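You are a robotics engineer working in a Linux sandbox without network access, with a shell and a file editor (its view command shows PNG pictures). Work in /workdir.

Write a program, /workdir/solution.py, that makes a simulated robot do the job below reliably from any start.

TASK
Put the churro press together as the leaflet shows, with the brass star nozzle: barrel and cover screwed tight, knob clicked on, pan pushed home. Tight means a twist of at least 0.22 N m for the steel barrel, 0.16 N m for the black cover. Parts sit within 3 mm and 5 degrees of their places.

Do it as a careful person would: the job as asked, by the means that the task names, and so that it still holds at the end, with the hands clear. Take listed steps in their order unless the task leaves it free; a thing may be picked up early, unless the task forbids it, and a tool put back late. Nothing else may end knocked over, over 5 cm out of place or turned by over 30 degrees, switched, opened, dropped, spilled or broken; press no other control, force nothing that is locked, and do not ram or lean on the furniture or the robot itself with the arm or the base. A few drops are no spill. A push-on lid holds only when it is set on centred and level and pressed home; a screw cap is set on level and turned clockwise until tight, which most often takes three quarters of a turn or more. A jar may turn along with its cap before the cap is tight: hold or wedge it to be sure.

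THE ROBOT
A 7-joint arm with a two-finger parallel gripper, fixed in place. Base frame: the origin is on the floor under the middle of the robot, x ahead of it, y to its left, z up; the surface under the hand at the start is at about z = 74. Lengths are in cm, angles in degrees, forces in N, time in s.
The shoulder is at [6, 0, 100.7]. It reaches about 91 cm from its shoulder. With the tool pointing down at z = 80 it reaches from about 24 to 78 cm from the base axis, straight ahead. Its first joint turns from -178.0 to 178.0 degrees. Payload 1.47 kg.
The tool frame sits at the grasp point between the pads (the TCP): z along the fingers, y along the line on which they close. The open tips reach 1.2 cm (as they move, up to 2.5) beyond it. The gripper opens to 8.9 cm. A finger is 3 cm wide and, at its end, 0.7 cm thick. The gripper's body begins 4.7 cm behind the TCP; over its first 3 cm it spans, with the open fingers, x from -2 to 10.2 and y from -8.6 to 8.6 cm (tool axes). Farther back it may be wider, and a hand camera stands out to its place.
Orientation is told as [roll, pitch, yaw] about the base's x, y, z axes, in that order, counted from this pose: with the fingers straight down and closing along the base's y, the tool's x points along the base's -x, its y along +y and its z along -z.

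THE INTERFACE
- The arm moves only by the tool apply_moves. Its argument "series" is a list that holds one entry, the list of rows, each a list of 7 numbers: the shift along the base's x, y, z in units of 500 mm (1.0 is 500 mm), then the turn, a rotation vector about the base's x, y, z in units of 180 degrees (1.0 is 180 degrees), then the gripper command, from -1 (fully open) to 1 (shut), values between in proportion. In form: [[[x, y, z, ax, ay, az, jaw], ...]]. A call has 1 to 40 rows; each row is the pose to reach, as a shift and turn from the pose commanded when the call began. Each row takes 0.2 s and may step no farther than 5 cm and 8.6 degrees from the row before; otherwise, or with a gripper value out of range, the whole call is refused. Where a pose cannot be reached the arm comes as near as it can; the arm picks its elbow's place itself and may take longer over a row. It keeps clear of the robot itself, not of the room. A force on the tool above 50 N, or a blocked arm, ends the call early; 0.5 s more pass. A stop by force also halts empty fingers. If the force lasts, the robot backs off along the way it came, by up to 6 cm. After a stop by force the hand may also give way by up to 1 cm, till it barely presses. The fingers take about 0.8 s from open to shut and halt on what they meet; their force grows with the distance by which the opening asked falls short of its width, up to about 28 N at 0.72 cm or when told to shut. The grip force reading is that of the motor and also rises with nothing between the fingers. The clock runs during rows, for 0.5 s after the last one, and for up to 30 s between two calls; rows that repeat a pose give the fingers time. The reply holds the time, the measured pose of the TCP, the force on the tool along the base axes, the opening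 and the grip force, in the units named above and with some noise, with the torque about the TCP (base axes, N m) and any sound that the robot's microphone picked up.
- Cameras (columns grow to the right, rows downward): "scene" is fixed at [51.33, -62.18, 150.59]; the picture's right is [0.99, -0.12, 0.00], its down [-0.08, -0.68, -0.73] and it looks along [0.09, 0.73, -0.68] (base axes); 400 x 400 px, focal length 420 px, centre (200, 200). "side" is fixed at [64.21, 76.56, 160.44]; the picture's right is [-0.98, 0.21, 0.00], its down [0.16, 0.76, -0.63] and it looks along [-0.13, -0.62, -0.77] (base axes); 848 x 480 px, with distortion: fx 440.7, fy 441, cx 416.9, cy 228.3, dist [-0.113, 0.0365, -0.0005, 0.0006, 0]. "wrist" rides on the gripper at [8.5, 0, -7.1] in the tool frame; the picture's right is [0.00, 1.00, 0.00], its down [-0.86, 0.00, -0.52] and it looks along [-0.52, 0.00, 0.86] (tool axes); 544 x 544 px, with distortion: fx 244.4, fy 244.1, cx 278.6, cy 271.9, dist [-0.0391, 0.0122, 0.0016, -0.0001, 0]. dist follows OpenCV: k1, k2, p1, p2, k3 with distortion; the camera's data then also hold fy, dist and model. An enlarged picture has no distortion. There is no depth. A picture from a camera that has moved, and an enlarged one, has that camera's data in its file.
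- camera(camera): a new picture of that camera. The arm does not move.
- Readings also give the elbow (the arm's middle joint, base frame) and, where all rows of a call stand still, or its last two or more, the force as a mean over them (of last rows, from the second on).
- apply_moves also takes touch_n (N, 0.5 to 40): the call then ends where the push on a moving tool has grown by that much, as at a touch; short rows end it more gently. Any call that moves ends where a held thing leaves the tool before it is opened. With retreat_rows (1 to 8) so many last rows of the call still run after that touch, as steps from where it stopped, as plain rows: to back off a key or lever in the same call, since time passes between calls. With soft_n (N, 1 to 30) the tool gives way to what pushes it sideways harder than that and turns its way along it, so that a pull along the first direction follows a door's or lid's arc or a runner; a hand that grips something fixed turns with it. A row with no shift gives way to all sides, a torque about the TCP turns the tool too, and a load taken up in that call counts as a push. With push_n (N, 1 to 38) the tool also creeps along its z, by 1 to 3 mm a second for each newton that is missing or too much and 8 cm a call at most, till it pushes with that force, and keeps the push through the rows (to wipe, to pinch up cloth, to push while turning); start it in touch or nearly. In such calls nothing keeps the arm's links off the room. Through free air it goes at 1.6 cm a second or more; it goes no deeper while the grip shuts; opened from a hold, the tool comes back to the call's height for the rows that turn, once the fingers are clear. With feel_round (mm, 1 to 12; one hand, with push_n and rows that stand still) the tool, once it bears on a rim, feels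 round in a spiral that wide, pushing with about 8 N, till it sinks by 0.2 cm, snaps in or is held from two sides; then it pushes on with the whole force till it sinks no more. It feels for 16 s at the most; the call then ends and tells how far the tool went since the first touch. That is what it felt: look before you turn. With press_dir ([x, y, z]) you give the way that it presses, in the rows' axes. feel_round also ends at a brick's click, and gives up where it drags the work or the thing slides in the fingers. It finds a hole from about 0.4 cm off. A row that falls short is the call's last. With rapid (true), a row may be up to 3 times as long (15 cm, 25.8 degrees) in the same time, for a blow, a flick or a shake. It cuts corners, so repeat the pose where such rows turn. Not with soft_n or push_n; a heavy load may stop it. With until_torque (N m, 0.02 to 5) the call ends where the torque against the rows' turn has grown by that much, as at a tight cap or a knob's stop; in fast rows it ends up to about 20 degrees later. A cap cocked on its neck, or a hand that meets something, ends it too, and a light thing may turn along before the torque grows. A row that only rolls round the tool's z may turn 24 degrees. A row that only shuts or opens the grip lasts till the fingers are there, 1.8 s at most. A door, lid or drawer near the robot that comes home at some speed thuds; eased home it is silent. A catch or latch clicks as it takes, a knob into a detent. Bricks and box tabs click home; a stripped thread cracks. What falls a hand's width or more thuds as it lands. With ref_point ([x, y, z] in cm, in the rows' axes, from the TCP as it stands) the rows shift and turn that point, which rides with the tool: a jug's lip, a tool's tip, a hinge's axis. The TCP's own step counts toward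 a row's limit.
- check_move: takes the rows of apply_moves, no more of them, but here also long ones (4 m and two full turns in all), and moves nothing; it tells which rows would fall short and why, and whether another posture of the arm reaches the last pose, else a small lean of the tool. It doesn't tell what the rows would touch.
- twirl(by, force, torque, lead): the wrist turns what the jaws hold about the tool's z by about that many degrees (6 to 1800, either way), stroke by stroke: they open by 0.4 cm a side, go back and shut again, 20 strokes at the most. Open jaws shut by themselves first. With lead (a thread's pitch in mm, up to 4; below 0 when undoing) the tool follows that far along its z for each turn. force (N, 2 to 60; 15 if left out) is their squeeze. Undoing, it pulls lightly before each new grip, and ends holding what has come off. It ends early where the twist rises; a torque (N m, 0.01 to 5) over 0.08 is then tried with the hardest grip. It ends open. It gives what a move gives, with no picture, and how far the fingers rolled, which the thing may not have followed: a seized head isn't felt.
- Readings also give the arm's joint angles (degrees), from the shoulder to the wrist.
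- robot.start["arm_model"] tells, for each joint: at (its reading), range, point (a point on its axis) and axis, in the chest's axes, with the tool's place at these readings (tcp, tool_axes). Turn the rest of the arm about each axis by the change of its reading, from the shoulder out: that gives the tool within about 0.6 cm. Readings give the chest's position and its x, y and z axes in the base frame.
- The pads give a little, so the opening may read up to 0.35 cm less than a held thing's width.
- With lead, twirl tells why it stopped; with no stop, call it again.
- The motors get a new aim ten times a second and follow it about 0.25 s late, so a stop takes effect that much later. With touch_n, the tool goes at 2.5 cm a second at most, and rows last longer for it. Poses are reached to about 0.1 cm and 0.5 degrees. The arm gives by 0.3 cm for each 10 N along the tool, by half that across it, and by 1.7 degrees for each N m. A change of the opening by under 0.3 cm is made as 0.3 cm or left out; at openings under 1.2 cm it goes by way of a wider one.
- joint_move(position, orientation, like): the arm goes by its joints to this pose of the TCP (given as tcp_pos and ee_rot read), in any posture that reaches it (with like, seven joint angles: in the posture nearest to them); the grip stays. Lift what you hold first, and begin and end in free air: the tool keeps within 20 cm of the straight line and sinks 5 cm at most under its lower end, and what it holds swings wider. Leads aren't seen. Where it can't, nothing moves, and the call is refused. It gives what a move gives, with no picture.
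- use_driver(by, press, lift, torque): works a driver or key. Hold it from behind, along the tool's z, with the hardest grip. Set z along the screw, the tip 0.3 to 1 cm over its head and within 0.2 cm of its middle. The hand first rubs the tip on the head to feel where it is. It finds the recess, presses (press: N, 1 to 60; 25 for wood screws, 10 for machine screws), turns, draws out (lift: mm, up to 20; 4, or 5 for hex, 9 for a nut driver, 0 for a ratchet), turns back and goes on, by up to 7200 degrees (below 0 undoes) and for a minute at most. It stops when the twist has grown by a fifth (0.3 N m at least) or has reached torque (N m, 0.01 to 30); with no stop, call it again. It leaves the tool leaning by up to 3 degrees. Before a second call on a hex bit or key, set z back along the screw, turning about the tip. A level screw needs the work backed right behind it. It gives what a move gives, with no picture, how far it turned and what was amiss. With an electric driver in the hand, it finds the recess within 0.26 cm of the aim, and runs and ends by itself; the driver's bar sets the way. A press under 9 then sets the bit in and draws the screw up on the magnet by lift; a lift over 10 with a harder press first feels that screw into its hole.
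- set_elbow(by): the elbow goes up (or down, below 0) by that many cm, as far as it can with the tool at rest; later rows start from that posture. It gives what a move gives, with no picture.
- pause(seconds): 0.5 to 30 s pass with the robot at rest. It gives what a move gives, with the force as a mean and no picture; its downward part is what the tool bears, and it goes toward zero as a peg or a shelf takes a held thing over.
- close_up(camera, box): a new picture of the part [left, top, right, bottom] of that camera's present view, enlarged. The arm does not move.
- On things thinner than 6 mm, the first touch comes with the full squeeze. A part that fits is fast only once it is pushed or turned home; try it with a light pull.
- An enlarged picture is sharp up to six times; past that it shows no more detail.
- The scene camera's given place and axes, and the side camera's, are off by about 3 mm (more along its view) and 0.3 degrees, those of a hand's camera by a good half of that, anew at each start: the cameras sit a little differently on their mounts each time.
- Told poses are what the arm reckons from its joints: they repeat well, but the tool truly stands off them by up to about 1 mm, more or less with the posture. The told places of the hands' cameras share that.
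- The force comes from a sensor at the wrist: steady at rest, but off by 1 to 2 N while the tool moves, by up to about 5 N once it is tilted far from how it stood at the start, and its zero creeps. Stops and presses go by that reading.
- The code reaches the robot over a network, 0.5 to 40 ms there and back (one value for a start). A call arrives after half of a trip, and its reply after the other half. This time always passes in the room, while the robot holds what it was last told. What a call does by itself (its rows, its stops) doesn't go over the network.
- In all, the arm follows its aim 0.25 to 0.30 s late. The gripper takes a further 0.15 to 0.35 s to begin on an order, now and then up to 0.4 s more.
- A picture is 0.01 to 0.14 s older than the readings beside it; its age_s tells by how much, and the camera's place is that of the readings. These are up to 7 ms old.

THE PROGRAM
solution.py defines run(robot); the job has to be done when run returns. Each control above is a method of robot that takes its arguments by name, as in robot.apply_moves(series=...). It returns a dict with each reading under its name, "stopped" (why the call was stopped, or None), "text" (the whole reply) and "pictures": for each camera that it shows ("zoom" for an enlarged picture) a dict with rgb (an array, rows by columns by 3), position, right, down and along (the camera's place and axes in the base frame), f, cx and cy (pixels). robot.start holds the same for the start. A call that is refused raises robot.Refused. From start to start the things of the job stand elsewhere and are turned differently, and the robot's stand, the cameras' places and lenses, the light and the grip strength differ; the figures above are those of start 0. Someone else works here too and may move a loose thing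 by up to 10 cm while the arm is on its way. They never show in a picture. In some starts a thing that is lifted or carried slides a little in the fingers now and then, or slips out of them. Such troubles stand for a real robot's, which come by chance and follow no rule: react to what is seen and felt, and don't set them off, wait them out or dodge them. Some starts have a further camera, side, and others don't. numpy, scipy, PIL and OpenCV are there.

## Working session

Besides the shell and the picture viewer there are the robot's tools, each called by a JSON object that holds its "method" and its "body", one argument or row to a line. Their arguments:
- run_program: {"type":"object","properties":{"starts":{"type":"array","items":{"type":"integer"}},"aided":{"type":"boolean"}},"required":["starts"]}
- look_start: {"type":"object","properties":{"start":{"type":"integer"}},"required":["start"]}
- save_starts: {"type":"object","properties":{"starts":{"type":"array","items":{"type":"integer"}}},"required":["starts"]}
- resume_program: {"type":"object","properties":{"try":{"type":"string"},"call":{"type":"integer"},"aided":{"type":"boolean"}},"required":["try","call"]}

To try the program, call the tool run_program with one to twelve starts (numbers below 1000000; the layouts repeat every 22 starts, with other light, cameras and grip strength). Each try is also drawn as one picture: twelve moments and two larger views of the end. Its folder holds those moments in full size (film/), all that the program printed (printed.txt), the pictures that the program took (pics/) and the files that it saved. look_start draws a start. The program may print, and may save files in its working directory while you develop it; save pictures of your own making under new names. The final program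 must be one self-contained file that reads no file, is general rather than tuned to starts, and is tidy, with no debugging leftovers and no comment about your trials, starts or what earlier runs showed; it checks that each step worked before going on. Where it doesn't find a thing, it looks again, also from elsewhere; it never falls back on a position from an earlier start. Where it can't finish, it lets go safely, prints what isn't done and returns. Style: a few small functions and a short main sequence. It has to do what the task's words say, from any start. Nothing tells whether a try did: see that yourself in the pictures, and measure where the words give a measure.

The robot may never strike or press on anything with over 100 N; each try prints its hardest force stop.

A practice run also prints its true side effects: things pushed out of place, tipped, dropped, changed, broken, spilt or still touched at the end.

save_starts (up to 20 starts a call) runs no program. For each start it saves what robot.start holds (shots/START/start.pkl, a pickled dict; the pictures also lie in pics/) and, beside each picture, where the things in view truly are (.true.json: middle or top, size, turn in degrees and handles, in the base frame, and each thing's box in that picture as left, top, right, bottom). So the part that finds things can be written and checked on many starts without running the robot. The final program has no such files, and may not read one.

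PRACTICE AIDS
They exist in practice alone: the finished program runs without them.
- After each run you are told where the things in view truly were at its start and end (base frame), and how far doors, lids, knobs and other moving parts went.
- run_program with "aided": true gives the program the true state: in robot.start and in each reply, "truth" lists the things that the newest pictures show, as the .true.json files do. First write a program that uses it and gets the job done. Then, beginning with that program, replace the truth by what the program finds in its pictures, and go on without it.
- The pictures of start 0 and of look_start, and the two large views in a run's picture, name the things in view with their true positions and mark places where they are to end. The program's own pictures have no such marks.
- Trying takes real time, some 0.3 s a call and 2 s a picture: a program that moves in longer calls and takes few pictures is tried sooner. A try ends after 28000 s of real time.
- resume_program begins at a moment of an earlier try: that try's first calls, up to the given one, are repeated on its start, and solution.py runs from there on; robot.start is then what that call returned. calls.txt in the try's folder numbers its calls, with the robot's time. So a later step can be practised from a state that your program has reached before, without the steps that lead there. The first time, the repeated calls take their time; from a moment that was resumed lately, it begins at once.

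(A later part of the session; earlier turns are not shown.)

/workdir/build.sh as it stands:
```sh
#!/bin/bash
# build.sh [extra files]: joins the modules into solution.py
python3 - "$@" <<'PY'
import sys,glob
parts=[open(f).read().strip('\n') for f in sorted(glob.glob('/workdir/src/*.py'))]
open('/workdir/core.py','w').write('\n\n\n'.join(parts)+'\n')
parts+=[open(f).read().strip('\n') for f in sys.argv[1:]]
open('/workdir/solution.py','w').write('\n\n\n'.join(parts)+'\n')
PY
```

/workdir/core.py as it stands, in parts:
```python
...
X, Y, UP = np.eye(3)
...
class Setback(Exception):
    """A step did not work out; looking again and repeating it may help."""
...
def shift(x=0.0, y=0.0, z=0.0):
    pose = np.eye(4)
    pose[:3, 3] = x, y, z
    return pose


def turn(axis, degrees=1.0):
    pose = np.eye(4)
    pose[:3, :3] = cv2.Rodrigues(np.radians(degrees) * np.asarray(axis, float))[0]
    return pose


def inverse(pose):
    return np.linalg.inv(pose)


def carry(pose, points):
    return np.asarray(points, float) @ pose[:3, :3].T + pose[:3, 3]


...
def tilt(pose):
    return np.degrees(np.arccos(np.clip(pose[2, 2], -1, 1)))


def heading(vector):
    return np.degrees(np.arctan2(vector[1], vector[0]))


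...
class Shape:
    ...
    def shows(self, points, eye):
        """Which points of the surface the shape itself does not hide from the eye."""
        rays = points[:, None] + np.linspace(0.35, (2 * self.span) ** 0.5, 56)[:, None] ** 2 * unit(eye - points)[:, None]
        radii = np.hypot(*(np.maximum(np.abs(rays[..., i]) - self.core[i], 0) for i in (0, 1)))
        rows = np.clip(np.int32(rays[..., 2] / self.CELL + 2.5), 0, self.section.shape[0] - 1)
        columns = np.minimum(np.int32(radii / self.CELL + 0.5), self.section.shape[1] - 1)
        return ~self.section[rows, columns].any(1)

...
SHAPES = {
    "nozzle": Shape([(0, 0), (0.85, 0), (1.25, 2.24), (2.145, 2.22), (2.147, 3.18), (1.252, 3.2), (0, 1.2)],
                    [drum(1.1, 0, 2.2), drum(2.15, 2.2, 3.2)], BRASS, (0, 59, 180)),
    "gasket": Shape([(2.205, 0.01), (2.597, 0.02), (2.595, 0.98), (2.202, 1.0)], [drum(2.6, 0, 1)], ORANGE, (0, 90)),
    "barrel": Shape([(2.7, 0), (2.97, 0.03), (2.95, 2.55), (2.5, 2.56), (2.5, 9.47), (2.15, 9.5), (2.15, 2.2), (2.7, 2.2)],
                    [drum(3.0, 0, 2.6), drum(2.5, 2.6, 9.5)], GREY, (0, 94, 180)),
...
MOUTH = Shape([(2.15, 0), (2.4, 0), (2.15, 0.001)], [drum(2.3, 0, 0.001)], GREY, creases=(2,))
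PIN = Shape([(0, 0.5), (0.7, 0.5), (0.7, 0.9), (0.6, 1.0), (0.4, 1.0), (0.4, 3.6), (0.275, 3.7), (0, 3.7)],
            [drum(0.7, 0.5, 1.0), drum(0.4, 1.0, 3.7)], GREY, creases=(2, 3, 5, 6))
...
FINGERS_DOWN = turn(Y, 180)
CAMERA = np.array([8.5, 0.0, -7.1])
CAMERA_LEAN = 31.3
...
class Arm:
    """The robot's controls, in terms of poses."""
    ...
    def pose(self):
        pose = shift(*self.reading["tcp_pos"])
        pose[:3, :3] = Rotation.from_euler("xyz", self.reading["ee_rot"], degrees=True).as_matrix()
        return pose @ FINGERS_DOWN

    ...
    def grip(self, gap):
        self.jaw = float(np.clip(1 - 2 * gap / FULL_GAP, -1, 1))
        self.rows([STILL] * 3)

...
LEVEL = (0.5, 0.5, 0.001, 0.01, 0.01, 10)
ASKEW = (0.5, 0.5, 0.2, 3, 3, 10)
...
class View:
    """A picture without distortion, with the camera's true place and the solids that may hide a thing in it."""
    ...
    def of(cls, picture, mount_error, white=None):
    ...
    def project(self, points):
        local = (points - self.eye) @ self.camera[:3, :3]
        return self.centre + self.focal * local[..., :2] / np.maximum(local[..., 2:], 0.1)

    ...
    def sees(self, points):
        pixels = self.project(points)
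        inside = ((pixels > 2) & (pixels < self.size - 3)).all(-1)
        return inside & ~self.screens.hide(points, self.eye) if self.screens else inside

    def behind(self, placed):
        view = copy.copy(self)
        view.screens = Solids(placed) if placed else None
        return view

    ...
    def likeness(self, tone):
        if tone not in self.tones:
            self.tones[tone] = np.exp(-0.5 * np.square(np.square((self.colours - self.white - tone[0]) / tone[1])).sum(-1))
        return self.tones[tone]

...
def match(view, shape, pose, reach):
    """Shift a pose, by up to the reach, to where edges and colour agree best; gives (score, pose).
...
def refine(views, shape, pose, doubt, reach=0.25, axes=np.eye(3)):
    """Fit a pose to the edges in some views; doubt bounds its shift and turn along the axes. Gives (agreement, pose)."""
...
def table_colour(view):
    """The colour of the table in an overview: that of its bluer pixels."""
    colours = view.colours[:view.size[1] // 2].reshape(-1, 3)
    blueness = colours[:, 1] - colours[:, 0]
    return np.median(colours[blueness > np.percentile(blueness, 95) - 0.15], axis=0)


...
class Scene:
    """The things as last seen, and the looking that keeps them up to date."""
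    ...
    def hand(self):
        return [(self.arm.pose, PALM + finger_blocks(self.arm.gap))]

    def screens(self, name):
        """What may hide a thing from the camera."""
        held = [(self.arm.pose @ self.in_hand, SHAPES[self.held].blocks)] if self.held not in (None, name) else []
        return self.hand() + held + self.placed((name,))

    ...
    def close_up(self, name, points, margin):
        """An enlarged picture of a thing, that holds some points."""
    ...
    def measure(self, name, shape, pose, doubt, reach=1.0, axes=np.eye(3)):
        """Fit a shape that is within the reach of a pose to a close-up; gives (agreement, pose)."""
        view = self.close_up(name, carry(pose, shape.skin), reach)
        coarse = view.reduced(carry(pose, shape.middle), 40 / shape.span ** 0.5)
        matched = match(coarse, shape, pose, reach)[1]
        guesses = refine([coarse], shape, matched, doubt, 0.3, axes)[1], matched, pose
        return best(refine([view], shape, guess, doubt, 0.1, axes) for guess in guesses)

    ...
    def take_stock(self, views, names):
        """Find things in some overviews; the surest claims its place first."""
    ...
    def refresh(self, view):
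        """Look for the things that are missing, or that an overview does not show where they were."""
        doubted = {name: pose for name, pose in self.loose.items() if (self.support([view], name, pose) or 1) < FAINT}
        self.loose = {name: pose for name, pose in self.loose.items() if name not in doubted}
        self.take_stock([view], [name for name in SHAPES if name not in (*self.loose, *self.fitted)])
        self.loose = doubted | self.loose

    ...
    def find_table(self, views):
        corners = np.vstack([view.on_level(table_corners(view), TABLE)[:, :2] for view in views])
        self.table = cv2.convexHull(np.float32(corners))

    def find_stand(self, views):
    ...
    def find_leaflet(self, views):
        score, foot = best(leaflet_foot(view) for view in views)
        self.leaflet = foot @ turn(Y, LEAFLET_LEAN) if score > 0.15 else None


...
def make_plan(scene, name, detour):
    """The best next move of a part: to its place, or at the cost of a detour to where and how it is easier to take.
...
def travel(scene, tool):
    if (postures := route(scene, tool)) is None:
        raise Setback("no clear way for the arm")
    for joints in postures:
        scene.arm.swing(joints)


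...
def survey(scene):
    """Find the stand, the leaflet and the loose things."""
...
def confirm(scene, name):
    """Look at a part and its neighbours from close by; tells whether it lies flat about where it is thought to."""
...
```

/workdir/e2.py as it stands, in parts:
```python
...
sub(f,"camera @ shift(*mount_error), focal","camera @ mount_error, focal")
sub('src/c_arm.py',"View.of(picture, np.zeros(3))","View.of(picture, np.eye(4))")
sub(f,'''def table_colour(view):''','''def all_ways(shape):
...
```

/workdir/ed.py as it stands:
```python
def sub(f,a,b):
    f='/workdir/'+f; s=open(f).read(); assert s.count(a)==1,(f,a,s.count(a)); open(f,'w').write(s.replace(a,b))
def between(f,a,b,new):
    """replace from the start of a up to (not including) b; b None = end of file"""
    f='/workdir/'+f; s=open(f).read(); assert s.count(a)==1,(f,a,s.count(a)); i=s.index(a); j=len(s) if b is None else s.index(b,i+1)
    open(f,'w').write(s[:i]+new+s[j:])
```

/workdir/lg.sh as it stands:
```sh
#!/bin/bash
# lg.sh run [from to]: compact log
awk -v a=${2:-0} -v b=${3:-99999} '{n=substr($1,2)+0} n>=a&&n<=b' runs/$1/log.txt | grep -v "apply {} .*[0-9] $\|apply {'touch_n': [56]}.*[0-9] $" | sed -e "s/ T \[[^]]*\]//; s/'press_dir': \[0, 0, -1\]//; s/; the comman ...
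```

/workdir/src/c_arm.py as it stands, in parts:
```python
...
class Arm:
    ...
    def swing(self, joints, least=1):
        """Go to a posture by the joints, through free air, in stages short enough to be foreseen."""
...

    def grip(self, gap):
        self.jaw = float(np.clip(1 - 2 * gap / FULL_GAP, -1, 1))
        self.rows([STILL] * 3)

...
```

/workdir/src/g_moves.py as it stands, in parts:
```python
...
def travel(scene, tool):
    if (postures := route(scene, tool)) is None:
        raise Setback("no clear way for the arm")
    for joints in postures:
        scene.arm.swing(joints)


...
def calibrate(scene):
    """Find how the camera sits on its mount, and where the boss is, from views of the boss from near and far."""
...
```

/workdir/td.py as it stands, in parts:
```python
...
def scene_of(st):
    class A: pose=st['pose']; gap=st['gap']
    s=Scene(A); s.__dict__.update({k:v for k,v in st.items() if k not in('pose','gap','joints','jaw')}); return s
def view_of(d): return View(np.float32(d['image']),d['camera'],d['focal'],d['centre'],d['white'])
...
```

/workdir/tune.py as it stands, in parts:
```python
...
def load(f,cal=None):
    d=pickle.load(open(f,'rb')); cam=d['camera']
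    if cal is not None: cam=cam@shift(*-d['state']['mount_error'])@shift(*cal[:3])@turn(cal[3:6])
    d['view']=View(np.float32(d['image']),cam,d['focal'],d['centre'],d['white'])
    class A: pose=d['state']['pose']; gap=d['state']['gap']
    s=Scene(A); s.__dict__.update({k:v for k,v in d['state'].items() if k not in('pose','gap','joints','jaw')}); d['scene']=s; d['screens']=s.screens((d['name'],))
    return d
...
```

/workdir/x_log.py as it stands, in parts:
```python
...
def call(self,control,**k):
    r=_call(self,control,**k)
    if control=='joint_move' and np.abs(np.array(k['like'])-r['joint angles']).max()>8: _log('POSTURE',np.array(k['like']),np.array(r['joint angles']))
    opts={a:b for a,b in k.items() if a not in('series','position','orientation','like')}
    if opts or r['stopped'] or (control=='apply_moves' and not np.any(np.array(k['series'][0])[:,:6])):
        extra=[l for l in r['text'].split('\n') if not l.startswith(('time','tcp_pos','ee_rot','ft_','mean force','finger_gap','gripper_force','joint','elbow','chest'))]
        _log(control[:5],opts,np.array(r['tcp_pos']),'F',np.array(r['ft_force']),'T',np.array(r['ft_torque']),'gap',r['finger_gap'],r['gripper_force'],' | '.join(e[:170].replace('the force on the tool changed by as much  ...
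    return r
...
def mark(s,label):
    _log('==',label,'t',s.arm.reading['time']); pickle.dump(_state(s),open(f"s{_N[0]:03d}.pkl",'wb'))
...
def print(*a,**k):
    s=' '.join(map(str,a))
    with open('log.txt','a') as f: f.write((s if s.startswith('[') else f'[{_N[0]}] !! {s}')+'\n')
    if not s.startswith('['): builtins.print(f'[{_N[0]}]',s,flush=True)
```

View /workdir/v/a.png

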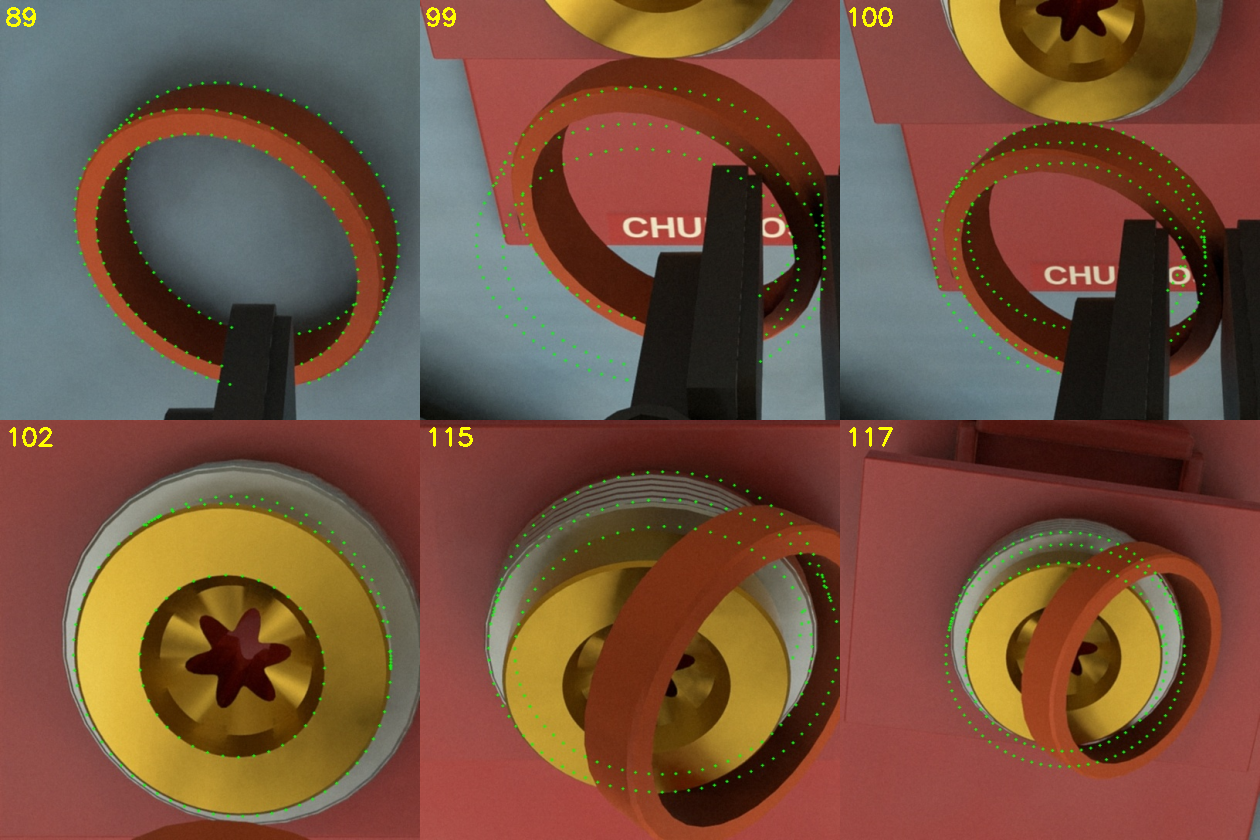

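```bash
cd /workdir && cat > tst.py <<'EOF'
from td import *
import collections
def one(log):
    L=open(log).read().split('\n'); r=log[:-8]; out=[]
    for l in L:
        m=re.match(r'\[(\d+)\]   measure (\w+) (held)? ?([\d.]+)',l)
        if not m or m[2]=='stand': continue
        d=pickle.load(open(f'{r}/m{int(m[1]):03d}.pkl','rb')); name=m[2]
        s=scene_of(d['state']); v=view_of(d).behind(s.screens(name)); s.close_up=lambda *a:v
        kind='held' if m[3] else 'mate' if s.held else 'check' if name in s.fitted else 'loose'
        sh=SHAPES[name]
        if kind=='mate' and name in('barrel','plunger'): sh=MOUTH if name=='barrel' else PIN
        a,p=s.measure(name,sh,d['guess'],ASKEW if kind=='check' else d['doubt'],d['reach'],d['axes'])
        f=carry(p,sh.faces[sh.shows(sh.faces,carry(inverse(p),v.eye))]); f=np.int32(v.project(f[v.sees(f)])+.5)
        c=v.likeness(sh.tone)[f[:,1],f[:,0]].mean() if len(f) else 0
        out.append((kind,name,a,c,f'{r[5:8]}:{r[14:]}:{m[1]}'))
    return out
if __name__=='__main__':
    with Pool(2) as P: R=sum(P.map(one,sorted(glob.glob(sys.argv[1]+'/log.txt'))),[])
    pickle.dump(R,open('tst.pkl','wb'))
    G=collections.defaultdict(list)
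    for k,n,a,c,t in R: G[k,n].append((a,c,t))
    for k in sorted(G):
        g=sorted(G[k]); A=np.array([x[:2] for x in g])
        print(*k,len(g),'med',np.median(A,0).round(2),'cmin',np.sort(A[:,1])[:2].round(2),'|',' '.join(f'{a:.2f}/{c:.1f}@{t}' for a,c,t in g[:3]),'|',np.sort(A[:,0])[3:9].round(2))
EOF
OMP_NUM_THREADS=1 python3 tst.py 'runs/03[246]_*'
```

```text
check barrel 23 med [0.82 0.46] cmin [0.37 0.37] | 0.78/0.5@036:14:339 0.79/0.5@034:13:128 0.79/0.5@032:7:149 | [0.79 0.8  0.81 0.81 0.81 0.81]
check cover 21 med [0.94 0.8 ] cmin [0.7  0.75] | 0.87/0.8@036:14:394 0.88/0.8@034:14:271 0.89/0.8@034:13:186 | [0.9  0.91 0.91 0.92 0.93 0.93]
check disc 21 med [0.97 0.83] cmin [0.53 0.74] | 0.94/0.9@032:9:258 0.95/0.8@034:14:296 0.95/0.8@036:21:233 | [0.96 0.96 0.96 0.96 0.97 0.97]
check gasket 24 med [0.94 0.87] cmin [0.21 0.32] | 0.60/0.2@036:20:117 0.66/0.3@036:20:115 0.88/0.9@034:13:73 | [0.9  0.9  0.9  0.93 0.93 0.93]
check knob 20 med [0.95 0.59] cmin [0.53 0.55] | 0.90/0.6@034:13:240 0.92/0.6@036:18:292 0.93/0.6@036:14:451 | [0.93 0.93 0.94 0.94 0.94 0.95]
check nozzle 24 med [0.87 0.73] cmin [0.59 0.67] | 0.83/0.7@036:14:79 0.84/0.7@034:14:92 0.84/0.7@034:13:41 | [0.84 0.85 0.86 0.86 0.86 0.86]
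check pan 18 med [0.73 0.39] cmin [0.25 0.32] | 0.67/0.3@036:14:516 0.69/0.4@036:16:542 0.70/0.4@032:10:328 | [0.7  0.71 0.71 0.72 0.72 0.73]
check plunger 21 med [0.96 0.95] cmin [0.83 0.86] | 0.92/1.0@036:18:172 0.92/1.0@034:17:168 0.93/0.9@036:17:274 | [0.93 0.94 0.94 0.95 0.95 0.96]
held barrel 74 med [0.8  0.55] cmin [0.33 0.35] | 0.34/0.4@032:3:136 0.37/0.4@032:4:151 0.44/0.6@032:4:100 | [0.46 0.59 0.6  0.61 0.63 0.63]
held cover 23 med [0.93 0.89] cmin [0.83 0.84] | 0.90/0.9@032:9:221 0.92/0.9@032:3:245 0.92/0.9@032:3:266 | [0.92 0.92 0.92 0.92 0.92 0.93]
held disc 23 med [0.95 0.66] cmin [0.33 0.49] | 0.40/0.6@032:3:295 0.91/0.7@034:13:200 0.91/0.7@036:18:253 | [0.92 0.93 0.94 0.94 0.94 0.94]
held gasket 24 med [0.9 0.6] cmin [0.37 0.4 ] | 0.48/0.4@036:20:99 0.55/0.4@034:20:101 0.61/0.5@034:19:60 | [0.68 0.87 0.87 0.88 0.89 0.9 ]
held knob 20 med [0.94 0.35] cmin [0.18 0.27] | 0.90/0.3@032:11:234 0.92/0.3@034:21:303 0.92/0.3@036:21:255 | [0.92 0.92 0.93 0.93 0.93 0.93]
held nozzle 29 med [0.83 0.67] cmin [0.43 0.43] | 0.45/0.5@034:14:39 0.74/0.9@034:21:51 0.77/0.7@034:19:30 | [0.77 0.79 0.8  0.8  0.81 0.81]
held pan 40 med [0.74 0.86] cmin [0.66 0.66] | 0.42/0.7@034:14:478 0.44/0.7@034:14:475 0.63/0.8@036:14:499 | [0.65 0.67 0.68 0.68 0.7  0.7 ]
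held plunger 29 med [0.91 0.74] cmin [0.66 0.67] | 0.46/0.7@036:16:270 0.60/0.8@036:20:367 0.61/0.8@036:16:280 | [0.68 0.74 0.76 0.76 0.78 0.85]
loose barrel 69 med [0.76 0.57] cmin [0.32 0.4 ] | 0.09/0.3@036:16:140 0.47/0.6@034:20:150 0.58/0.7@036:18:92 | [0.59 0.59 0.63 0.63 0.64 0.66]
loose cover 24 med [0.95 0.85] cmin [0.54 0.62] | 0.29/0.5@036:18:181 0.53/0.9@034:14:251 0.57/0.8@036:14:374 | [0.81 0.81 0.87 0.9  0.91 0.91]
loose disc 25 med [0.97 0.71] cmin [0.61 0.62] | 0.63/0.7@032:10:196 0.68/0.7@034:21:263 0.78/0.7@034:14:279 | [0.82 0.93 0.95 0.96 0.97 0.97]
loose gasket 28 med [0.94 0.7 ] cmin [0.39 0.52] | 0.49/0.7@034:14:102 0.51/0.7@036:14:91 0.54/0.7@034:14:115 | [0.58 0.63 0.65 0.76 0.92 0.92]
loose knob 20 med [0.96 0.79] cmin [0.66 0.71] | 0.72/0.7@034:19:211 0.92/0.7@036:17:372 0.94/0.8@034:13:216 | [0.95 0.95 0.95 0.96 0.96 0.96]
loose nozzle 31 med [0.87 0.65] cmin [0.32 0.53] | 0.30/0.3@034:21:27 0.63/0.6@036:18:32 0.79/0.7@032:9:25 | [0.79 0.79 0.83 0.83 0.85 0.85]
loose pan 49 med [0.73 0.9 ] cmin [0.6  0.66] | 0.39/0.8@032:8:276 0.43/0.8@034:14:382 0.47/0.7@032:8:275 | [0.47 0.53 0.53 0.55 0.58 0.59]
loose plunger 28 med [0.91 0.93] cmin [0.52 0.53] | 0.46/0.6@034:20:366 0.49/0.5@034:20:398 0.56/0.5@034:20:571 | [0.74 0.82 0.83 0.84 0.86 0.87]
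mate barrel 45 med [1.   0.95] cmin [0.54 0.7 ] | 0.00/0.5@034:20:617 0.00/0.7@034:20:583 0.99/0.9@034:21:219 | [0.99 0.99 0.99 1.   1.   1.  ]
mate gasket 33 med [0.97 0.64] cmin [0.15 0.16] | 0.56/0.1@036:20:184 0.59/0.2@036:20:281 0.59/0.3@036:20:269 | [0.66 0.66 0.67 0.68 0.69 0.72]
mate nozzle 24 med [0.9  0.56] cmin [0.5  0.51] | 0.84/0.6@032:10:63 0.86/0.6@032:9:60 0.86/0.5@036:16:77 | [0.87 0.87 0.88 0.88 0.88 0.88]
mate plunger 41 med [0.96 0.79] cmin [0.27 0.27] | 0.84/0.8@034:15:226 0.85/0.9@036:18:254 0.87/0.9@032:9:251 | [0.87 0.87 0.88 0.88 0.88 0.89]
```

```bash
cd /workdir && cat > mm.py <<'EOF'
import sys,glob,cv2,numpy as np
ims=[]
for a in sys.argv[1:]:
    if ':' in a: r,s,n=a.split(':')
    else: n=a
    for f in sorted(glob.glob(f'/workdir/runs/{r}_start{s}/[mir]{int(n):03d}_*.jpg')):
        im=cv2.imread(f)
        for k in range(round(im.shape[1]/im.shape[0])):
            t=cv2.resize(im[:,k*im.shape[0]:(k+1)*im.shape[0]],(400,400),interpolation=cv2.INTER_AREA); cv2.putText(t,f'{s}:{n}',(5,25),0,0.8,(0,255,255),2); ims.append(t)
c=3 if len(ims)>4 or len(ims)==3 else min(2,len(ims))
while len(ims)%c: ims.append(ims[0]*0)
cv2.imwrite('/workdir/v/a.png',np.vstack([np.hstack(ims[i:i+c]) for i in range(0,len(ims),c)]))
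EOF
python3 mm.py 036:14:91 036:14:374 036:18:92 036:18:32 036:16:270 036:20:367 036:16:280 034:19:60 034:20:101; ./lg.sh 036_start16 262 300
```

```text
[266] apply {'touch_n': 15} [66.47 -4.63 87.42] F [ 0. 0. -1.2] gap 1.31 27.9 
[266] == fit plunger cpu 101 t 551.7
[270] measure plunger held 0.46 at [61.1 8.84 91.71] d [ 0.27 -0.08 0.16] turn [0.43 1.1 0.02]
[271] SLID? plunger 0.93 d [-0.35 -0.13 2.55] turn [-0.15 0.64 -0.01]
[273] measure barrel 1.00 at [65.93 10.1 89.85] d [-0. 0.02 -0. ] turn [ 0. -0. 0.19]
[277] apply {'touch_n': 4} [ 65.8 9.97 102.8 ] F [ 0. -0.2 -1. ] gap 0.79 28.5 TOUCH
[278] apply {'push_n': 6, , 'feel_round': 3} [66.05 10.04 95.68] F [-2.1 -1.3 4.7] gap 0.79 27.8 went: [0.19, 0.09, 0.01]
[279] apply {'push_n': 6, , 'feel_round': 3} [66.14 9.93 95.65] F [0.2 0.6 3.4] gap 0.79 27.9 went: [0.08, -0.12, -0.02]
[280] measure plunger held 0.61 at [66.37 10.17 82.61] d [-0.05 0.01 0.07] turn [-0.05 -0.02 -0. ]
[281] SLID? plunger 0.57 d [0.38 0.06 1.13] turn [-0.33 9.16 -0.03]
[282] apply {'touch_n': 15} [ 65.99 9.8 103.46] F [ 0.1 0. -1. ] gap 0.79 28.4 
[283] !! Setback: the plunger has slipped.
[284] pause {'seconds': 1.5} [ 60.58 8.46 104.84] F [ 0. 0.3 -0.9] gap 0.79 28.4 
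[285] measure plunger held 0.76 at [60.72 8.69 91.33] d [-0.2 0.02 0.44] turn [0.29 1.09 0.01]
[286] apply {'touch_n': 15} [ 60.56 8.45 107.89] F [-0.2 0.1 -1. ] gap 0.79 27.6 
[288] POSTURE [-24.99 -0.85 0.08 125.7 1.28 46.93 -7.9 ] [-10. -1. -14.9 125.9 1.2 46.7 -8.1]
[289] apply {'touch_n': 4} [ 50.05 -20.08 88.27] F [-0.3 0.2 -1. ] gap 0.79 27.9 
[290] apply {'touch_n': 3} [ 50.12 -20.09 87.83] F [-0.1 0.4 0.1] gap 0.79 27.5 TOUCH
[293] pause {'seconds': 1.5} [ 49.53 -19.9 91.89] F [ 0. -0.1 -0.3] gap 3.01 0.1 
[293] == move plunger cpu 103 t 624.7
[294] POSTURE [-24.46 2.17 0.03 111.5 0.51 57.04 -2.86] [-10. 2.2 -14.8 111.4 1.4 57.2 -3.8]
[298] POSTURE [-24.39 1.79 0.58 110.75 9.17 63.36 -65.83] [-10.9 1.8 -13.1 110.7 9.7 63.5 -66.3]
```

View /workdir/v/a.png

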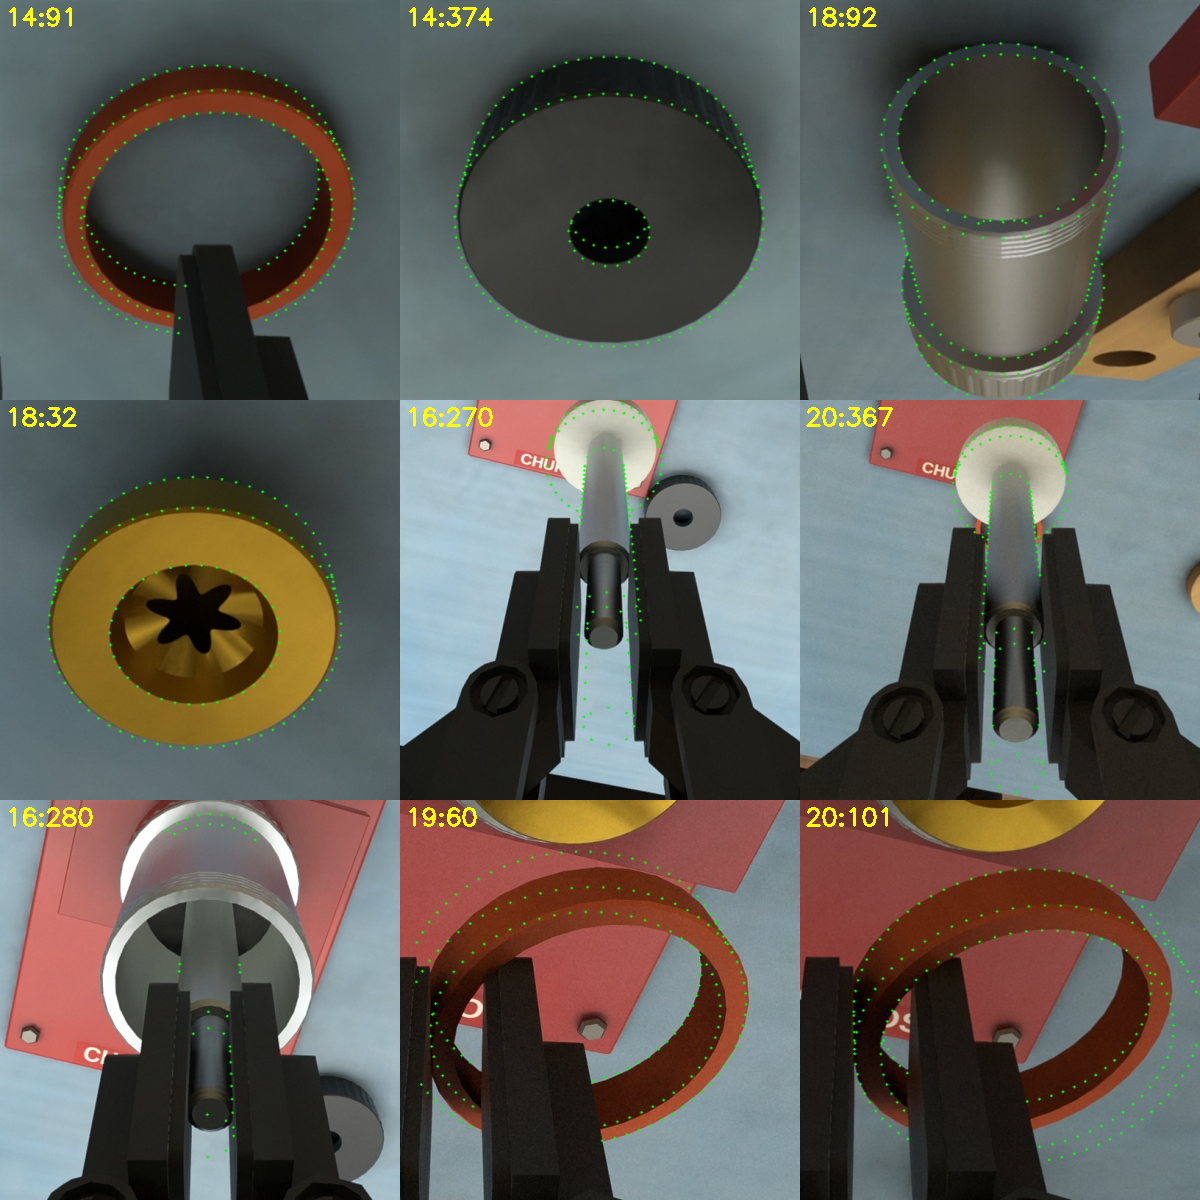

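```bash
cd /workdir && cat > tz.py <<'EOF'
from td import *
def one(log):
    L=open(log).read().split('\n'); r=log[:-8]; out=[]
    for l in L:
        m=re.match(r'\[(\d+)\]   measure (\w+) (held)? ?([\d.]+)',l)
        if not m or m[2] in('stand',) or m[3]: continue
        d=pickle.load(open(f'{r}/m{int(m[1]):03d}.pkl','rb')); name=m[2]
        s=scene_of(d['state'])
        if s.held or name in s.fitted: continue
        v=view_of(d).behind(s.screens(name)); s.close_up=lambda *a:v; sh=SHAPES[name]
        a,p=s.measure(name,sh,d['fit'],LEVEL,0.3)
        b,q=s.measure(name,sh,p,(.5,.5,.5,.01,.01,10),0.3)
        x=carry(p,sh.middle); out.append(f"{name[:4]} r{np.hypot(*x[:2]):.0f},{heading(x):.0f} l{tilt(s.arm.pose@FINGERS_DOWN):.0f} {a:.2f}>{b:.2f} {q[2,3]-p[2,3]:+.2f}")
    return r[5:]+' '+[l for l in L if 'CAL' in l][0][8:60]+'\n   '+' | '.join(out)
if __name__=='__main__':
    with Pool(2) as P:
        for l in P.imap(one,sorted(glob.glob(sys.argv[1]+'/log.txt'))): print(l)
EOF
OMP_NUM_THREADS=1 python3 tz.py 'runs/036_*'; grep -h "measure stand" runs/036_start1[48]/log.txt | cut -c1-90
```

```text
036_start14  [-0.06  0.1   0.02] [-0.02 -0.02 -0.03] [65.87 10.0
   nozz r90,21 l30 1.00>0.98 -0.29 | nozz r54,36 l0 0.89>0.96 -0.05 | gask r79,5 l0 0.52>0.94 -0.27 | barr r41,22 l34 0.81>0.77 +0.00 | barr r54,42 l0 0.68>0.75 +0.10 | barr r54,42 l0 0.71>0.78 +0.07 | barr r61,45 l34 0.73>0.83 +0.05 | barr r54,42 l0 0.73>0.78 +0.05 | barr r62,51 l24 0.79>0.82 -0.04 | barr r54,42 l0 0.74>0.78 +0.06 | plun r63,-5 l10 0.97>0.97 -0.01 | cove r60,-23 l0 0.56>0.96 -0.21 | disc r75,-4 l0 0.97>0.97 -0.01 | knob r49,2 l0 0.95>0.95 -0.02 | pan r73,-15 l0 0.71>0.75 -0.04 | pan r54,-15 l20 0.83>0.85 -0.03
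036_start16  [ 0.01  0.06 -0.3 ] [ 0.05 -0.01  0.  ] [65.93 10.0
   nozz r72,39 l0 0.83>0.96 -0.09 | gask r77,19 l0 0.58>0.99 -0.15 | barr r77,27 l24 0.81>0.82 +0.01 | barr r55,42 l0 0.11>0.12 -0.05 | barr r45,46 l0 0.77>0.77 -0.01 | barr r42,32 l28 0.86>0.86 +0.01 | barr r54,42 l0 0.76>0.76 -0.00 | plun r67,-4 l10 0.90>0.95 -0.09 | plun r54,-22 l10 0.96>0.97 -0.05 | cove r52,0 l0 0.97>0.95 -0.03 | disc r79,-2 l10 0.98>0.98 -0.03 | knob r76,5 l0 0.95>0.96 -0.04 | pan r77,-14 l20 0.74>0.79 -0.02 | pan r54,-13 l20 0.85>0.88 -0.03
036_start17  [-0.06 -0.05 -0.2 ] [ 0.04 -0.09 -0.01] [66.09  4.8
   nozz r75,21 l0 0.95>0.99 -0.01 | nozz r74,20 l1 0.84>0.94 -0.10 | nozz r53,34 l0 0.86>0.98 -0.10 | gask r66,-10 l0 0.93>0.99 -0.08 | barr r78,33 l34 0.80>0.80 +0.02 | barr r76,33 l44 0.67>0.65 -0.08 | barr r54,42 l0 0.78>0.77 -0.01 | plun r80,11 l10 0.93>0.95 -0.04 | cove r77,-9 l0 0.97>0.97 -0.01 | disc r52,-8 l0 0.98>0.98 -0.05 | disc r57,-4 l1 0.95>0.95 +0.00 | knob r77,7 l0 0.92>0.97 -0.13 | pan r76,-28 l20 0.81>0.81 -0.00
036_start18  [-0.03  0.04 -0.07] [ 0.07 -0.02 -0.04] [66.02  9.7
   nozz r73,40 l0 0.61>0.86 -0.21 | gask r55,28 l0 0.98>0.94 -0.05 | barr r72,21 l34 0.58>0.84 -0.08 | barr r54,42 l0 0.73>0.78 -0.04 | plun r66,-3 l10 0.93>0.97 -0.11 | cove r74,-4 l0 0.31>0.34 -0.23 | cove r70,-7 l0 0.96>0.98 +0.01 | disc r62,-13 l0 0.98>0.98 +0.02 | knob r64,-20 l0 0.95>0.96 -0.02 | pan r73,-20 l20 0.78>0.78 -0.00
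036_start20  [-0.23 -0.01  0.11] [ 0.03 -0.13 -0.01] [71.17  9.9
   nozz r66,8 l0 0.85>0.95 -0.03 | gask r85,7 l16 0.93>0.95 -0.05 | barr r52,25 l34 0.78>0.79 +0.02 | barr r54,31 l0 0.81>0.79 +0.01 | barr r54,31 l0 0.81>0.77 +0.03 | barr r54,31 l0 0.84>0.83 +0.02 | plun r51,3 l10 0.93>0.91 +0.05 | cove r77,-5 l0 0.95>0.95 +0.00 | disc r56,-13 l0 0.98>0.98 -0.03 | knob r81,-13 l10 0.96>0.96 -0.14 | pan r68,-28 l0 0.71>0.73 +0.05 | pan r68,-28 l20 0.65>0.61 -0.04 | pan r64,-18 l20 0.75>0.75 +0.01
036_start21  [0.04 0.01 0.22] [-0.18  0.    0.02] [66.17  0.01 7
   nozz r75,30 l0 0.79>0.88 +0.08 | gask r60,-16 l0 0.65>0.99 -0.18 | barr r72,22 l34 0.71>0.86 +0.05 | barr r54,39 l0 0.71>0.82 +0.11 | plun r75,-20 l10 0.89>0.93 +0.11 | cove r53,-24 l0 0.93>0.95 -0.07 | disc r78,-3 l0 0.98>0.98 +0.01 | knob r75,-32 l0 0.97>0.97 +0.07 | pan r77,-10 l0 0.66>0.60 -0.04 | pan r55,-24 l50 0.63>0.63 -0.18
[12]   measure stand  1.00 at [65.84  9.97 81.31] d [-0.47  0.13 -0.08] turn [-0.  0.  0.]
[14]   measure stand  1.00 at [65.98 10.06 81.37] d [-0.33  0.22 -0.02] turn [-0. -0.  0.]
[16]   measure stand  1.00 at [65.95 10.22 81.42] d [-0.36  0.37  0.03] turn [ 0. -0. -0.]
[19]   measure stand  1.00 at [65.93 10.05 81.14] d [-0.38  0.21 -0.25] turn [-0. -0.  0.]
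[23]   measure stand  1.00 at [66.06 10.04 81.29] d [-0.24  0.2  -0.1 ] turn [-0. -0.  0.]
[72]   measure stand  1.00 at [65.87 10.12 81.39] d [-0.01  0.02  0.  ] turn [-0.    0.   
[12]   measure stand  1.00 at [66.    9.8  81.26] d [-0.09  0.08 -0.13] turn [-0.  0.  0.]
[14]   measure stand  1.00 at [66.    9.78 81.32] d [-0.1   0.05 -0.07] turn [-0.  0.  0.]
[16]   measure stand  1.00 at [66.09  9.75 81.29] d [-0.01  0.03 -0.1 ] turn [-0.  0.  0.]
[19]   measure stand  1.00 at [65.97  9.71 81.12] d [-0.12 -0.01 -0.27] turn [-0. -0.  0.]
[23]   measure stand  1.00 at [66.13  9.72 81.03] d [ 0.04 -0.01 -0.36] turn [0. 0. 0.]
[43]   measure stand  1.00 at [66.04  9.8  81.39] d [ 0.03  0.01 -0.  ] turn [ 0.   -0.   
```

```bash
cd /workdir && cat > x_t.py <<'EOF'
def run(robot):
    s=Scene(Arm(robot)); arm=s.arm
    survey(s)
    for name in ['gasket','cover','disc','knob']:
        confirm(s,name); plan=make_plan(s,name,6)
        arm.grip(plan.opening)
        travel(s,plan.start@plan.hold@shift(z=-3.5))
        print(name,'after move',arm.reading['time'],arm.reading['tcp_pos'],arm.reading['ee_rot'])
        rs=[]
        for k in range(3):
            rs.append(robot.close_up(camera='wrist',box=[170,170,390,390]))
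            if k: robot.pause(seconds=0.5)
        for r in rs:
            p=r['pictures']['zoom']; v=View.of(p,np.eye(4),s.white).behind(s.screens(name))
            q=s.loose[name]
            for w in (0.6,0.3,0.1): a,q=refine([v],SHAPES[name],q,(.5,.5,.5,.01,.01,10),w)
            print('  ',r.get('time'),r.get('tcp_pos'),np.round(p['position'],2),p.get('age_s'),round(a,2),q[:3,3].round(2))
EOF
./build.sh x_t.py
```

```text
(no output)
```

{"method": "run_program", "body": {
  "starts": [14]
}}

```text
start 14: the program crashed; ended at 64 s after 35 calls; force stops 0; side effects: none; picture: runs/037_start14/film.png
truly, at the start (base frame, cm): brass star nozzle middle [83.7, 32.0, 75.6], turned -26.0 degrees; orange gasket middle [78.8, 7.0, 74.5], turned -43.0 degrees; white plunger middle [63.0, -5.9, 80.5], turned 143.0 degrees; wooden palm disc middle [75.4, -5.0, 74.7], turned 34.0 degrees; steel drip pan middle [70.4, -19.4, 74.9], turned 60.0 degrees; steel barrel middle [38.3, 15.6, 76.8], turned 19.0 degrees; black cover middle [55.3, -23.1, 74.8], turned -94.0 degrees; red knob middle [49.1, 1.7, 75.1], turned 9.0 degrees; plain steel nozzle middle [58.0, 28.2, 76.0], turned -90.0 degrees; nozzle block middle [58.0, 32.0, 75.3], turned -90.0 degrees
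truly, at the end (base frame, cm): brass star nozzle middle [83.7, 32.0, 75.6], turned -26.0 degrees; orange gasket middle [78.8, 7.0, 74.5], turned -43.0 degrees; white plunger middle [63.0, -5.9, 80.5], turned 143.0 degrees; wooden palm disc middle [75.4, -5.0, 74.7], turned 34.0 degrees; steel drip pan middle [70.4, -19.4, 74.9], turned 60.0 degrees; steel barrel middle [38.3, 15.6, 76.8], turned 19.0 degrees; black cover middle [55.3, -23.1, 74.8], turned -94.0 degrees; red knob middle [49.1, 1.7, 75.1], turned 9.0 degrees
gasket after move 50.9 [76.98, 8.26, 80.31] [-0.1, 0.1, -120.0]
   None None [81.1 15.7 87.3] 0.098 0.91 [78.56  7.15 73.64]
   None None [81.08 15.71 87.14] 0.105 0.89 [78.56  7.15 73.55]
   None None [81.15 15.69 87.35] 0.113 0.92 [78.74  7.14 73.98]
Traceback (most recent call last):
  File "solution.py", line 1671, in run
    confirm(s,name); plan=make_plan(s,name,6)
                          ~~~~~~~~~^^^^^^^^^^
  File "solution.py", line 1119, in make_plan
    raise Setback(f"no way to take the {name}")
<run_path>.Setback: no way to take the cover
```

```bash
cd /workdir && python3 - <<'EOF'
from ed import *
sub('src/c_arm.py','''    def grip(self, gap):''','''    def follow(self, postures):
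        """Go through some postures, and let the arm come to rest."""
        for joints in postures:
            self.swing(joints)
        self.call("pause", seconds=1.0)

    def grip(self, gap):''')
sub('src/g_moves.py','''        raise Setback("no clear way for the arm")
    for joints in postures:
        scene.arm.swing(joints)
''','''        raise Setback("no clear way for the arm")
    scene.arm.follow(postures)
''')
sub('src/g_moves.py','''            for joints in postures:
                scene.arm.swing(joints)
            yield tool''','''            scene.arm.follow(postures)
            yield tool''')
sub('x_log.py',"    if opts or r['stopped'] or","    if opts=={'seconds':1.0}: return r\n    if opts or r['stopped'] or")
EOF
cat > x_t.py <<'EOF'
def run(robot):
    s=Scene(Arm(robot)); arm=s.arm; _S[0]=s
    survey(s); calibrate(s)
    for name in ['gasket','cover','disc','knob']:
        confirm(s,name); mark(s,name)
        try: plan=make_plan(s,name,6)
        except Setback as e: print(e); continue
        arm.grip(plan.opening)
        travel(s,plan.start@plan.hold@shift(z=-3.5))
        print(name,'after move',arm.reading['time'],arm.reading['tcp_pos'],arm.reading['ee_rot'])
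        rs=[]
        for k in range(3):
            rs.append(robot.close_up(camera='wrist',box=[170,170,390,390]))
            robot.pause(seconds=0.5)
        for r in rs:
            p=r['pictures']['zoom']; v=View.of(p,s.mount_error,s.white).behind(s.screens(name))
            q=s.loose[name]
            for w in (0.6,0.3,0.1): a,q=refine([v],SHAPES[name],q,(.5,.5,.5,.01,.01,10),w)
            print('  ',np.round(p['position'],2),p.get('age_s'),round(a,2),q[:3,3].round(2))
EOF
./build.sh x_log.py x_t.py
```

```text
(no output)
```

{"method": "run_program", "body": {
  "starts": [14]
}}

```text
start 14: the program ran to its end; ended at 130 s after 99 calls; force stops 0; side effects: none; picture: runs/038_start14/film.png
truly, at the start (base frame, cm): brass star nozzle middle [83.7, 32.0, 75.6], turned -26.0 degrees; orange gasket middle [78.8, 7.0, 74.5], turned -43.0 degrees; white plunger middle [63.0, -5.9, 80.5], turned 143.0 degrees; wooden palm disc middle [75.4, -5.0, 74.7], turned 34.0 degrees; steel drip pan middle [70.4, -19.4, 74.9], turned 60.0 degrees; steel barrel middle [38.3, 15.6, 76.8], turned 19.0 degrees; black cover middle [55.3, -23.1, 74.8], turned -94.0 degrees; red knob middle [49.1, 1.7, 75.1], turned 9.0 degrees; plain steel nozzle middle [58.0, 28.2, 76.0], turned -90.0 degrees; nozzle block middle [58.0, 32.0, 75.3], turned -90.0 degrees
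truly, at the end (base frame, cm): brass star nozzle middle [83.7, 32.0, 75.6], turned -26.0 degrees; orange gasket middle [78.8, 7.0, 74.5], turned -43.0 degrees; white plunger middle [63.0, -5.9, 80.5], turned 143.0 degrees; wooden palm disc middle [75.4, -5.0, 74.7], turned 34.0 degrees; steel drip pan middle [70.4, -19.4, 74.9], turned 60.0 degrees; steel barrel middle [38.3, 15.6, 76.8], turned 19.0 degrees; black cover middle [55.3, -23.1, 74.8], turned -94.0 degrees; red knob middle [49.1, 1.7, 75.1], turned 9.0 degrees; plain steel nozzle middle [58.0, 28.2, 76.0], turned -90.0 degrees; nozzle block middle [58.0, 32.0, 75.3], turned -90.0 degrees
[42] gasket after move 76.6 [76.85, 8.14, 80.42] [-0.2, 0.1, -120.0]
[42]    [81.01 15.55 87.45] 0.128 0.93 [78.68  7.05 73.94]
[42]    [81.01 15.55 87.45] 0.102 0.93 [78.68  7.05 73.94]
[42]    [81.01 15.55 87.45] 0.12 0.92 [78.68  7.05 73.94]
[52] cover after move 94.7 [55.19, -23.06, 79.8] [0.1, 0.0, 149.8]
[52]    [ 62.4  -27.24  86.84] 0.098 0.8 [ 55.18 -23.05  74.01]
[52]    [ 62.4  -27.24  86.84] 0.106 0.8 [ 55.18 -23.05  74.02]
[52]    [ 62.4  -27.23  86.84] 0.114 0.79 [ 55.18 -23.04  74.02]
[64] disc after move 111.0 [75.27, -4.92, 79.92] [0.0, -0.1, -179.9]
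[64]    [83.64 -4.81 86.91] 0.097 0.95 [75.27 -4.94 74.  ]
[64]    [83.64 -4.81 86.91] 0.105 0.96 [75.27 -4.94 74.  ]
[64]    [83.64 -4.81 86.91] 0.113 0.95 [75.27 -4.94 74.  ]
[75] knob after move 127.1 [49.15, 1.74, 80.18] [0.0, 0.3, -179.8]
[75]    [57.47  1.86 87.28] 0.126 0.86 [49.03  1.73 73.91]
[75]    [57.47  1.86 87.28] 0.1 0.85 [49.03  1.73 73.9 ]
[75]    [57.47  1.86 87.28] 0.108 0.85 [49.04  1.73 73.92]
```

```bash
cd /workdir && cut -c1-260 runs/038_start14/log.txt | grep -v "apply\|!!"
```

```text
[11] STOCK {'nozzle': (83.7, 32.1, 0, 0.57), 'gasket': (78.9, 7.1, 0, 0.56), 'barrel': (38.3, 15.6, 94, 0.47), 'plunger': (63.0, -5.9, 0, 0.66), 'cover': (55.3, -23.1, 0, 0.51), 'disc': (75.5, -5.0, 0, 0.7), 'knob': (49.2, 1.7, 0, 0.67), 'pan': (70.3, -19.3, 0
[16]   measure stand  1.00 at [65.94  9.94 81.37] d [-0.25 -0.1  -0.02] turn [-0. -0.  0.]
[19]   measure stand  1.00 at [65.98 10.07 81.38] d [-0.21  0.03 -0.01] turn [-0. -0. -0.]
[22]   measure stand  1.00 at [65.92 10.17 81.38] d [-0.27  0.13 -0.01] turn [ 0. -0.  0.]
[26]   measure stand  1.00 at [65.92 10.03 81.14] d [-0.27 -0.   -0.25] turn [ 0. -0.  0.]
[31]   measure stand  1.00 at [66.06 10.04 81.31] d [-0.13  0.   -0.08] turn [-0. -0.  0.]
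[31] CAL [0.   0.09 0.04] [-0.02 -0.04 -0.01] [65.91 10.05 74.  ] -0.03 leaflet [86.51  0.47]
[36]   inspect gasket 0.80 mid [78.7   7.08 74.49] tilt 0 moved [-0.22 -0.01 -0.  ] was 0
[36] == gasket t 66.0
[36] PLAN gasket cost 2.0 final True from [78.7   7.08 73.99] tilt 0 pick[lean 0 cam 60] put[lean 0 cam 15] goal [65.91 10.05 82.05] tcp [0.   2.1  2.76] open 2.6
[48]   inspect cover 0.45 mid [ 55.17 -23.09  74.85] tilt 0 moved [-0.09  0.05  0.  ] was 0
[48] == cover t 87.1
[48] PLAN cover cost 1.1 final True from [ 55.17 -23.09  74.  ] tilt 0 pick[lean 0 cam -30] put[lean 0 cam 15] goal [65.91 10.05 89.35] tcp [ 0.  -0.   2.3] open 7.4
[59]   inspect disc 0.52 mid [75.28 -4.94 74.7 ] tilt 0 moved [-0.18  0.08 -0.  ] was 0
[59] == disc t 104.4
[59] PLAN disc cost 1.6 final True from [75.28 -4.94 74.  ] tilt 0 pick[lean 0 cam 0] put[lean 0 cam 15] goal [65.91 10.05 92.9 ] tcp [ 0.   -0.    2.38] open 7.0
[71]   inspect knob 0.68 mid [49.1   1.74 75.1 ] tilt 0 moved [-0.05  0.   -0.  ] was 0
[71] == knob t 120.9
[71] PLAN knob cost 1.3 final True from [49.1   1.74 74.  ] tilt 0 pick[lean 0 cam 0] put[lean 0 cam 15] goal [65.91 10.05 94.45] tcp [ 0.   -0.    2.68] open 3.8
```

```bash
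cd /workdir && ls runs/037_start14/pics/*.png | xargs -n1 basename | tr '\n' ' '; cat > t1.py <<'EOF'
from dev import *
from PIL import Image
fs=sorted(glob.glob('runs/037_start14/pics/*_wrist.png'))[1:]
class A: gap=8.88
def load(f):
    j=json.load(open(f[:-3]+'json')); j['rgb']=np.array(Image.open(f))[:,:,:3]; return j
s=Scene(A); vs=[]
for f in fs:
    p=load(f); v=View.of(p,np.eye(4),s.white)
    if s.white is None: s.white=v.white=table_colour(v)
    A.pose=v.camera@turn(UP,-90)@turn(Y,CAMERA_LEAN)@shift(*-CAMERA); v=v.behind(s.hand()); v.hand=s.hand(); vs.append(v)
    if len(vs)==3: s.find_stand(vs); s.find_table(vs); s.find_leaflet(vs); s.take_stock(vs,SHAPES)
    if len(vs)>3: s.refresh(v)
    if len(vs)>=3: print(f[-14:],{n:(*map(int,carry(q,SHAPES[n].middle)[:2].round(0)),round(tilt(q))) for n,q in s.loose.items()})
EOF
python3 t1.py
```

```text
000_scene.png 000_side.png 000_wrist.png 003_wrist.png 006_wrist.png 009_wrist.png 013_wrist.png 017_wrist.png 018_zoom.png 025_zoom.png 026_zoom.png 028_zoom.png 034_wrist.png 035_zoom.png 040_wrist.png 041_zoom.png /009_wrist.png {'disc': (75, -5, 0), 'plunger': (63, -6, 0), 'pan': (70, -19, 0), 'knob': (49, 2, 0), 'nozzle': (84, 32, 0), 'gasket': (79, 7, 0), 'barrel': (54, -22, 0), 'nozzle block': (58, 32, 0)}
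/013_wrist.png {'barrel': (54, -22, 0), 'disc': (75, -5, 0), 'plunger': (63, -6, 0), 'pan': (70, -19, 0), 'knob': (49, 2, 0), 'nozzle': (84, 32, 0), 'gasket': (79, 7, 0), 'nozzle block': (58, 32, 0), 'cover': (55, -23, 0)}
/017_wrist.png {'barrel': (54, -22, 0), 'disc': (75, -5, 0), 'plunger': (63, -6, 0), 'pan': (70, -19, 0), 'knob': (49, 2, 0), 'nozzle': (84, 32, 0), 'gasket': (79, 7, 0), 'nozzle block': (58, 32, 0), 'cover': (55, -23, 0)}
/034_wrist.png {'barrel': (54, -22, 0), 'disc': (75, -5, 0), 'plunger': (63, -6, 0), 'pan': (70, -19, 0), 'knob': (49, 2, 0), 'nozzle': (84, 32, 0), 'gasket': (79, 7, 0), 'nozzle block': (58, 32, 0), 'cover': (55, -23, 0)}
/040_wrist.png {'barrel': (54, -22, 0), 'disc': (75, -5, 0), 'plunger': (63, -6, 0), 'pan': (70, -19, 0), 'knob': (49, 2, 0), 'nozzle': (84, 32, 0), 'gasket': (79, 7, 0), 'nozzle block': (58, 32, 0), 'cover': (55, -23, 0)}
```

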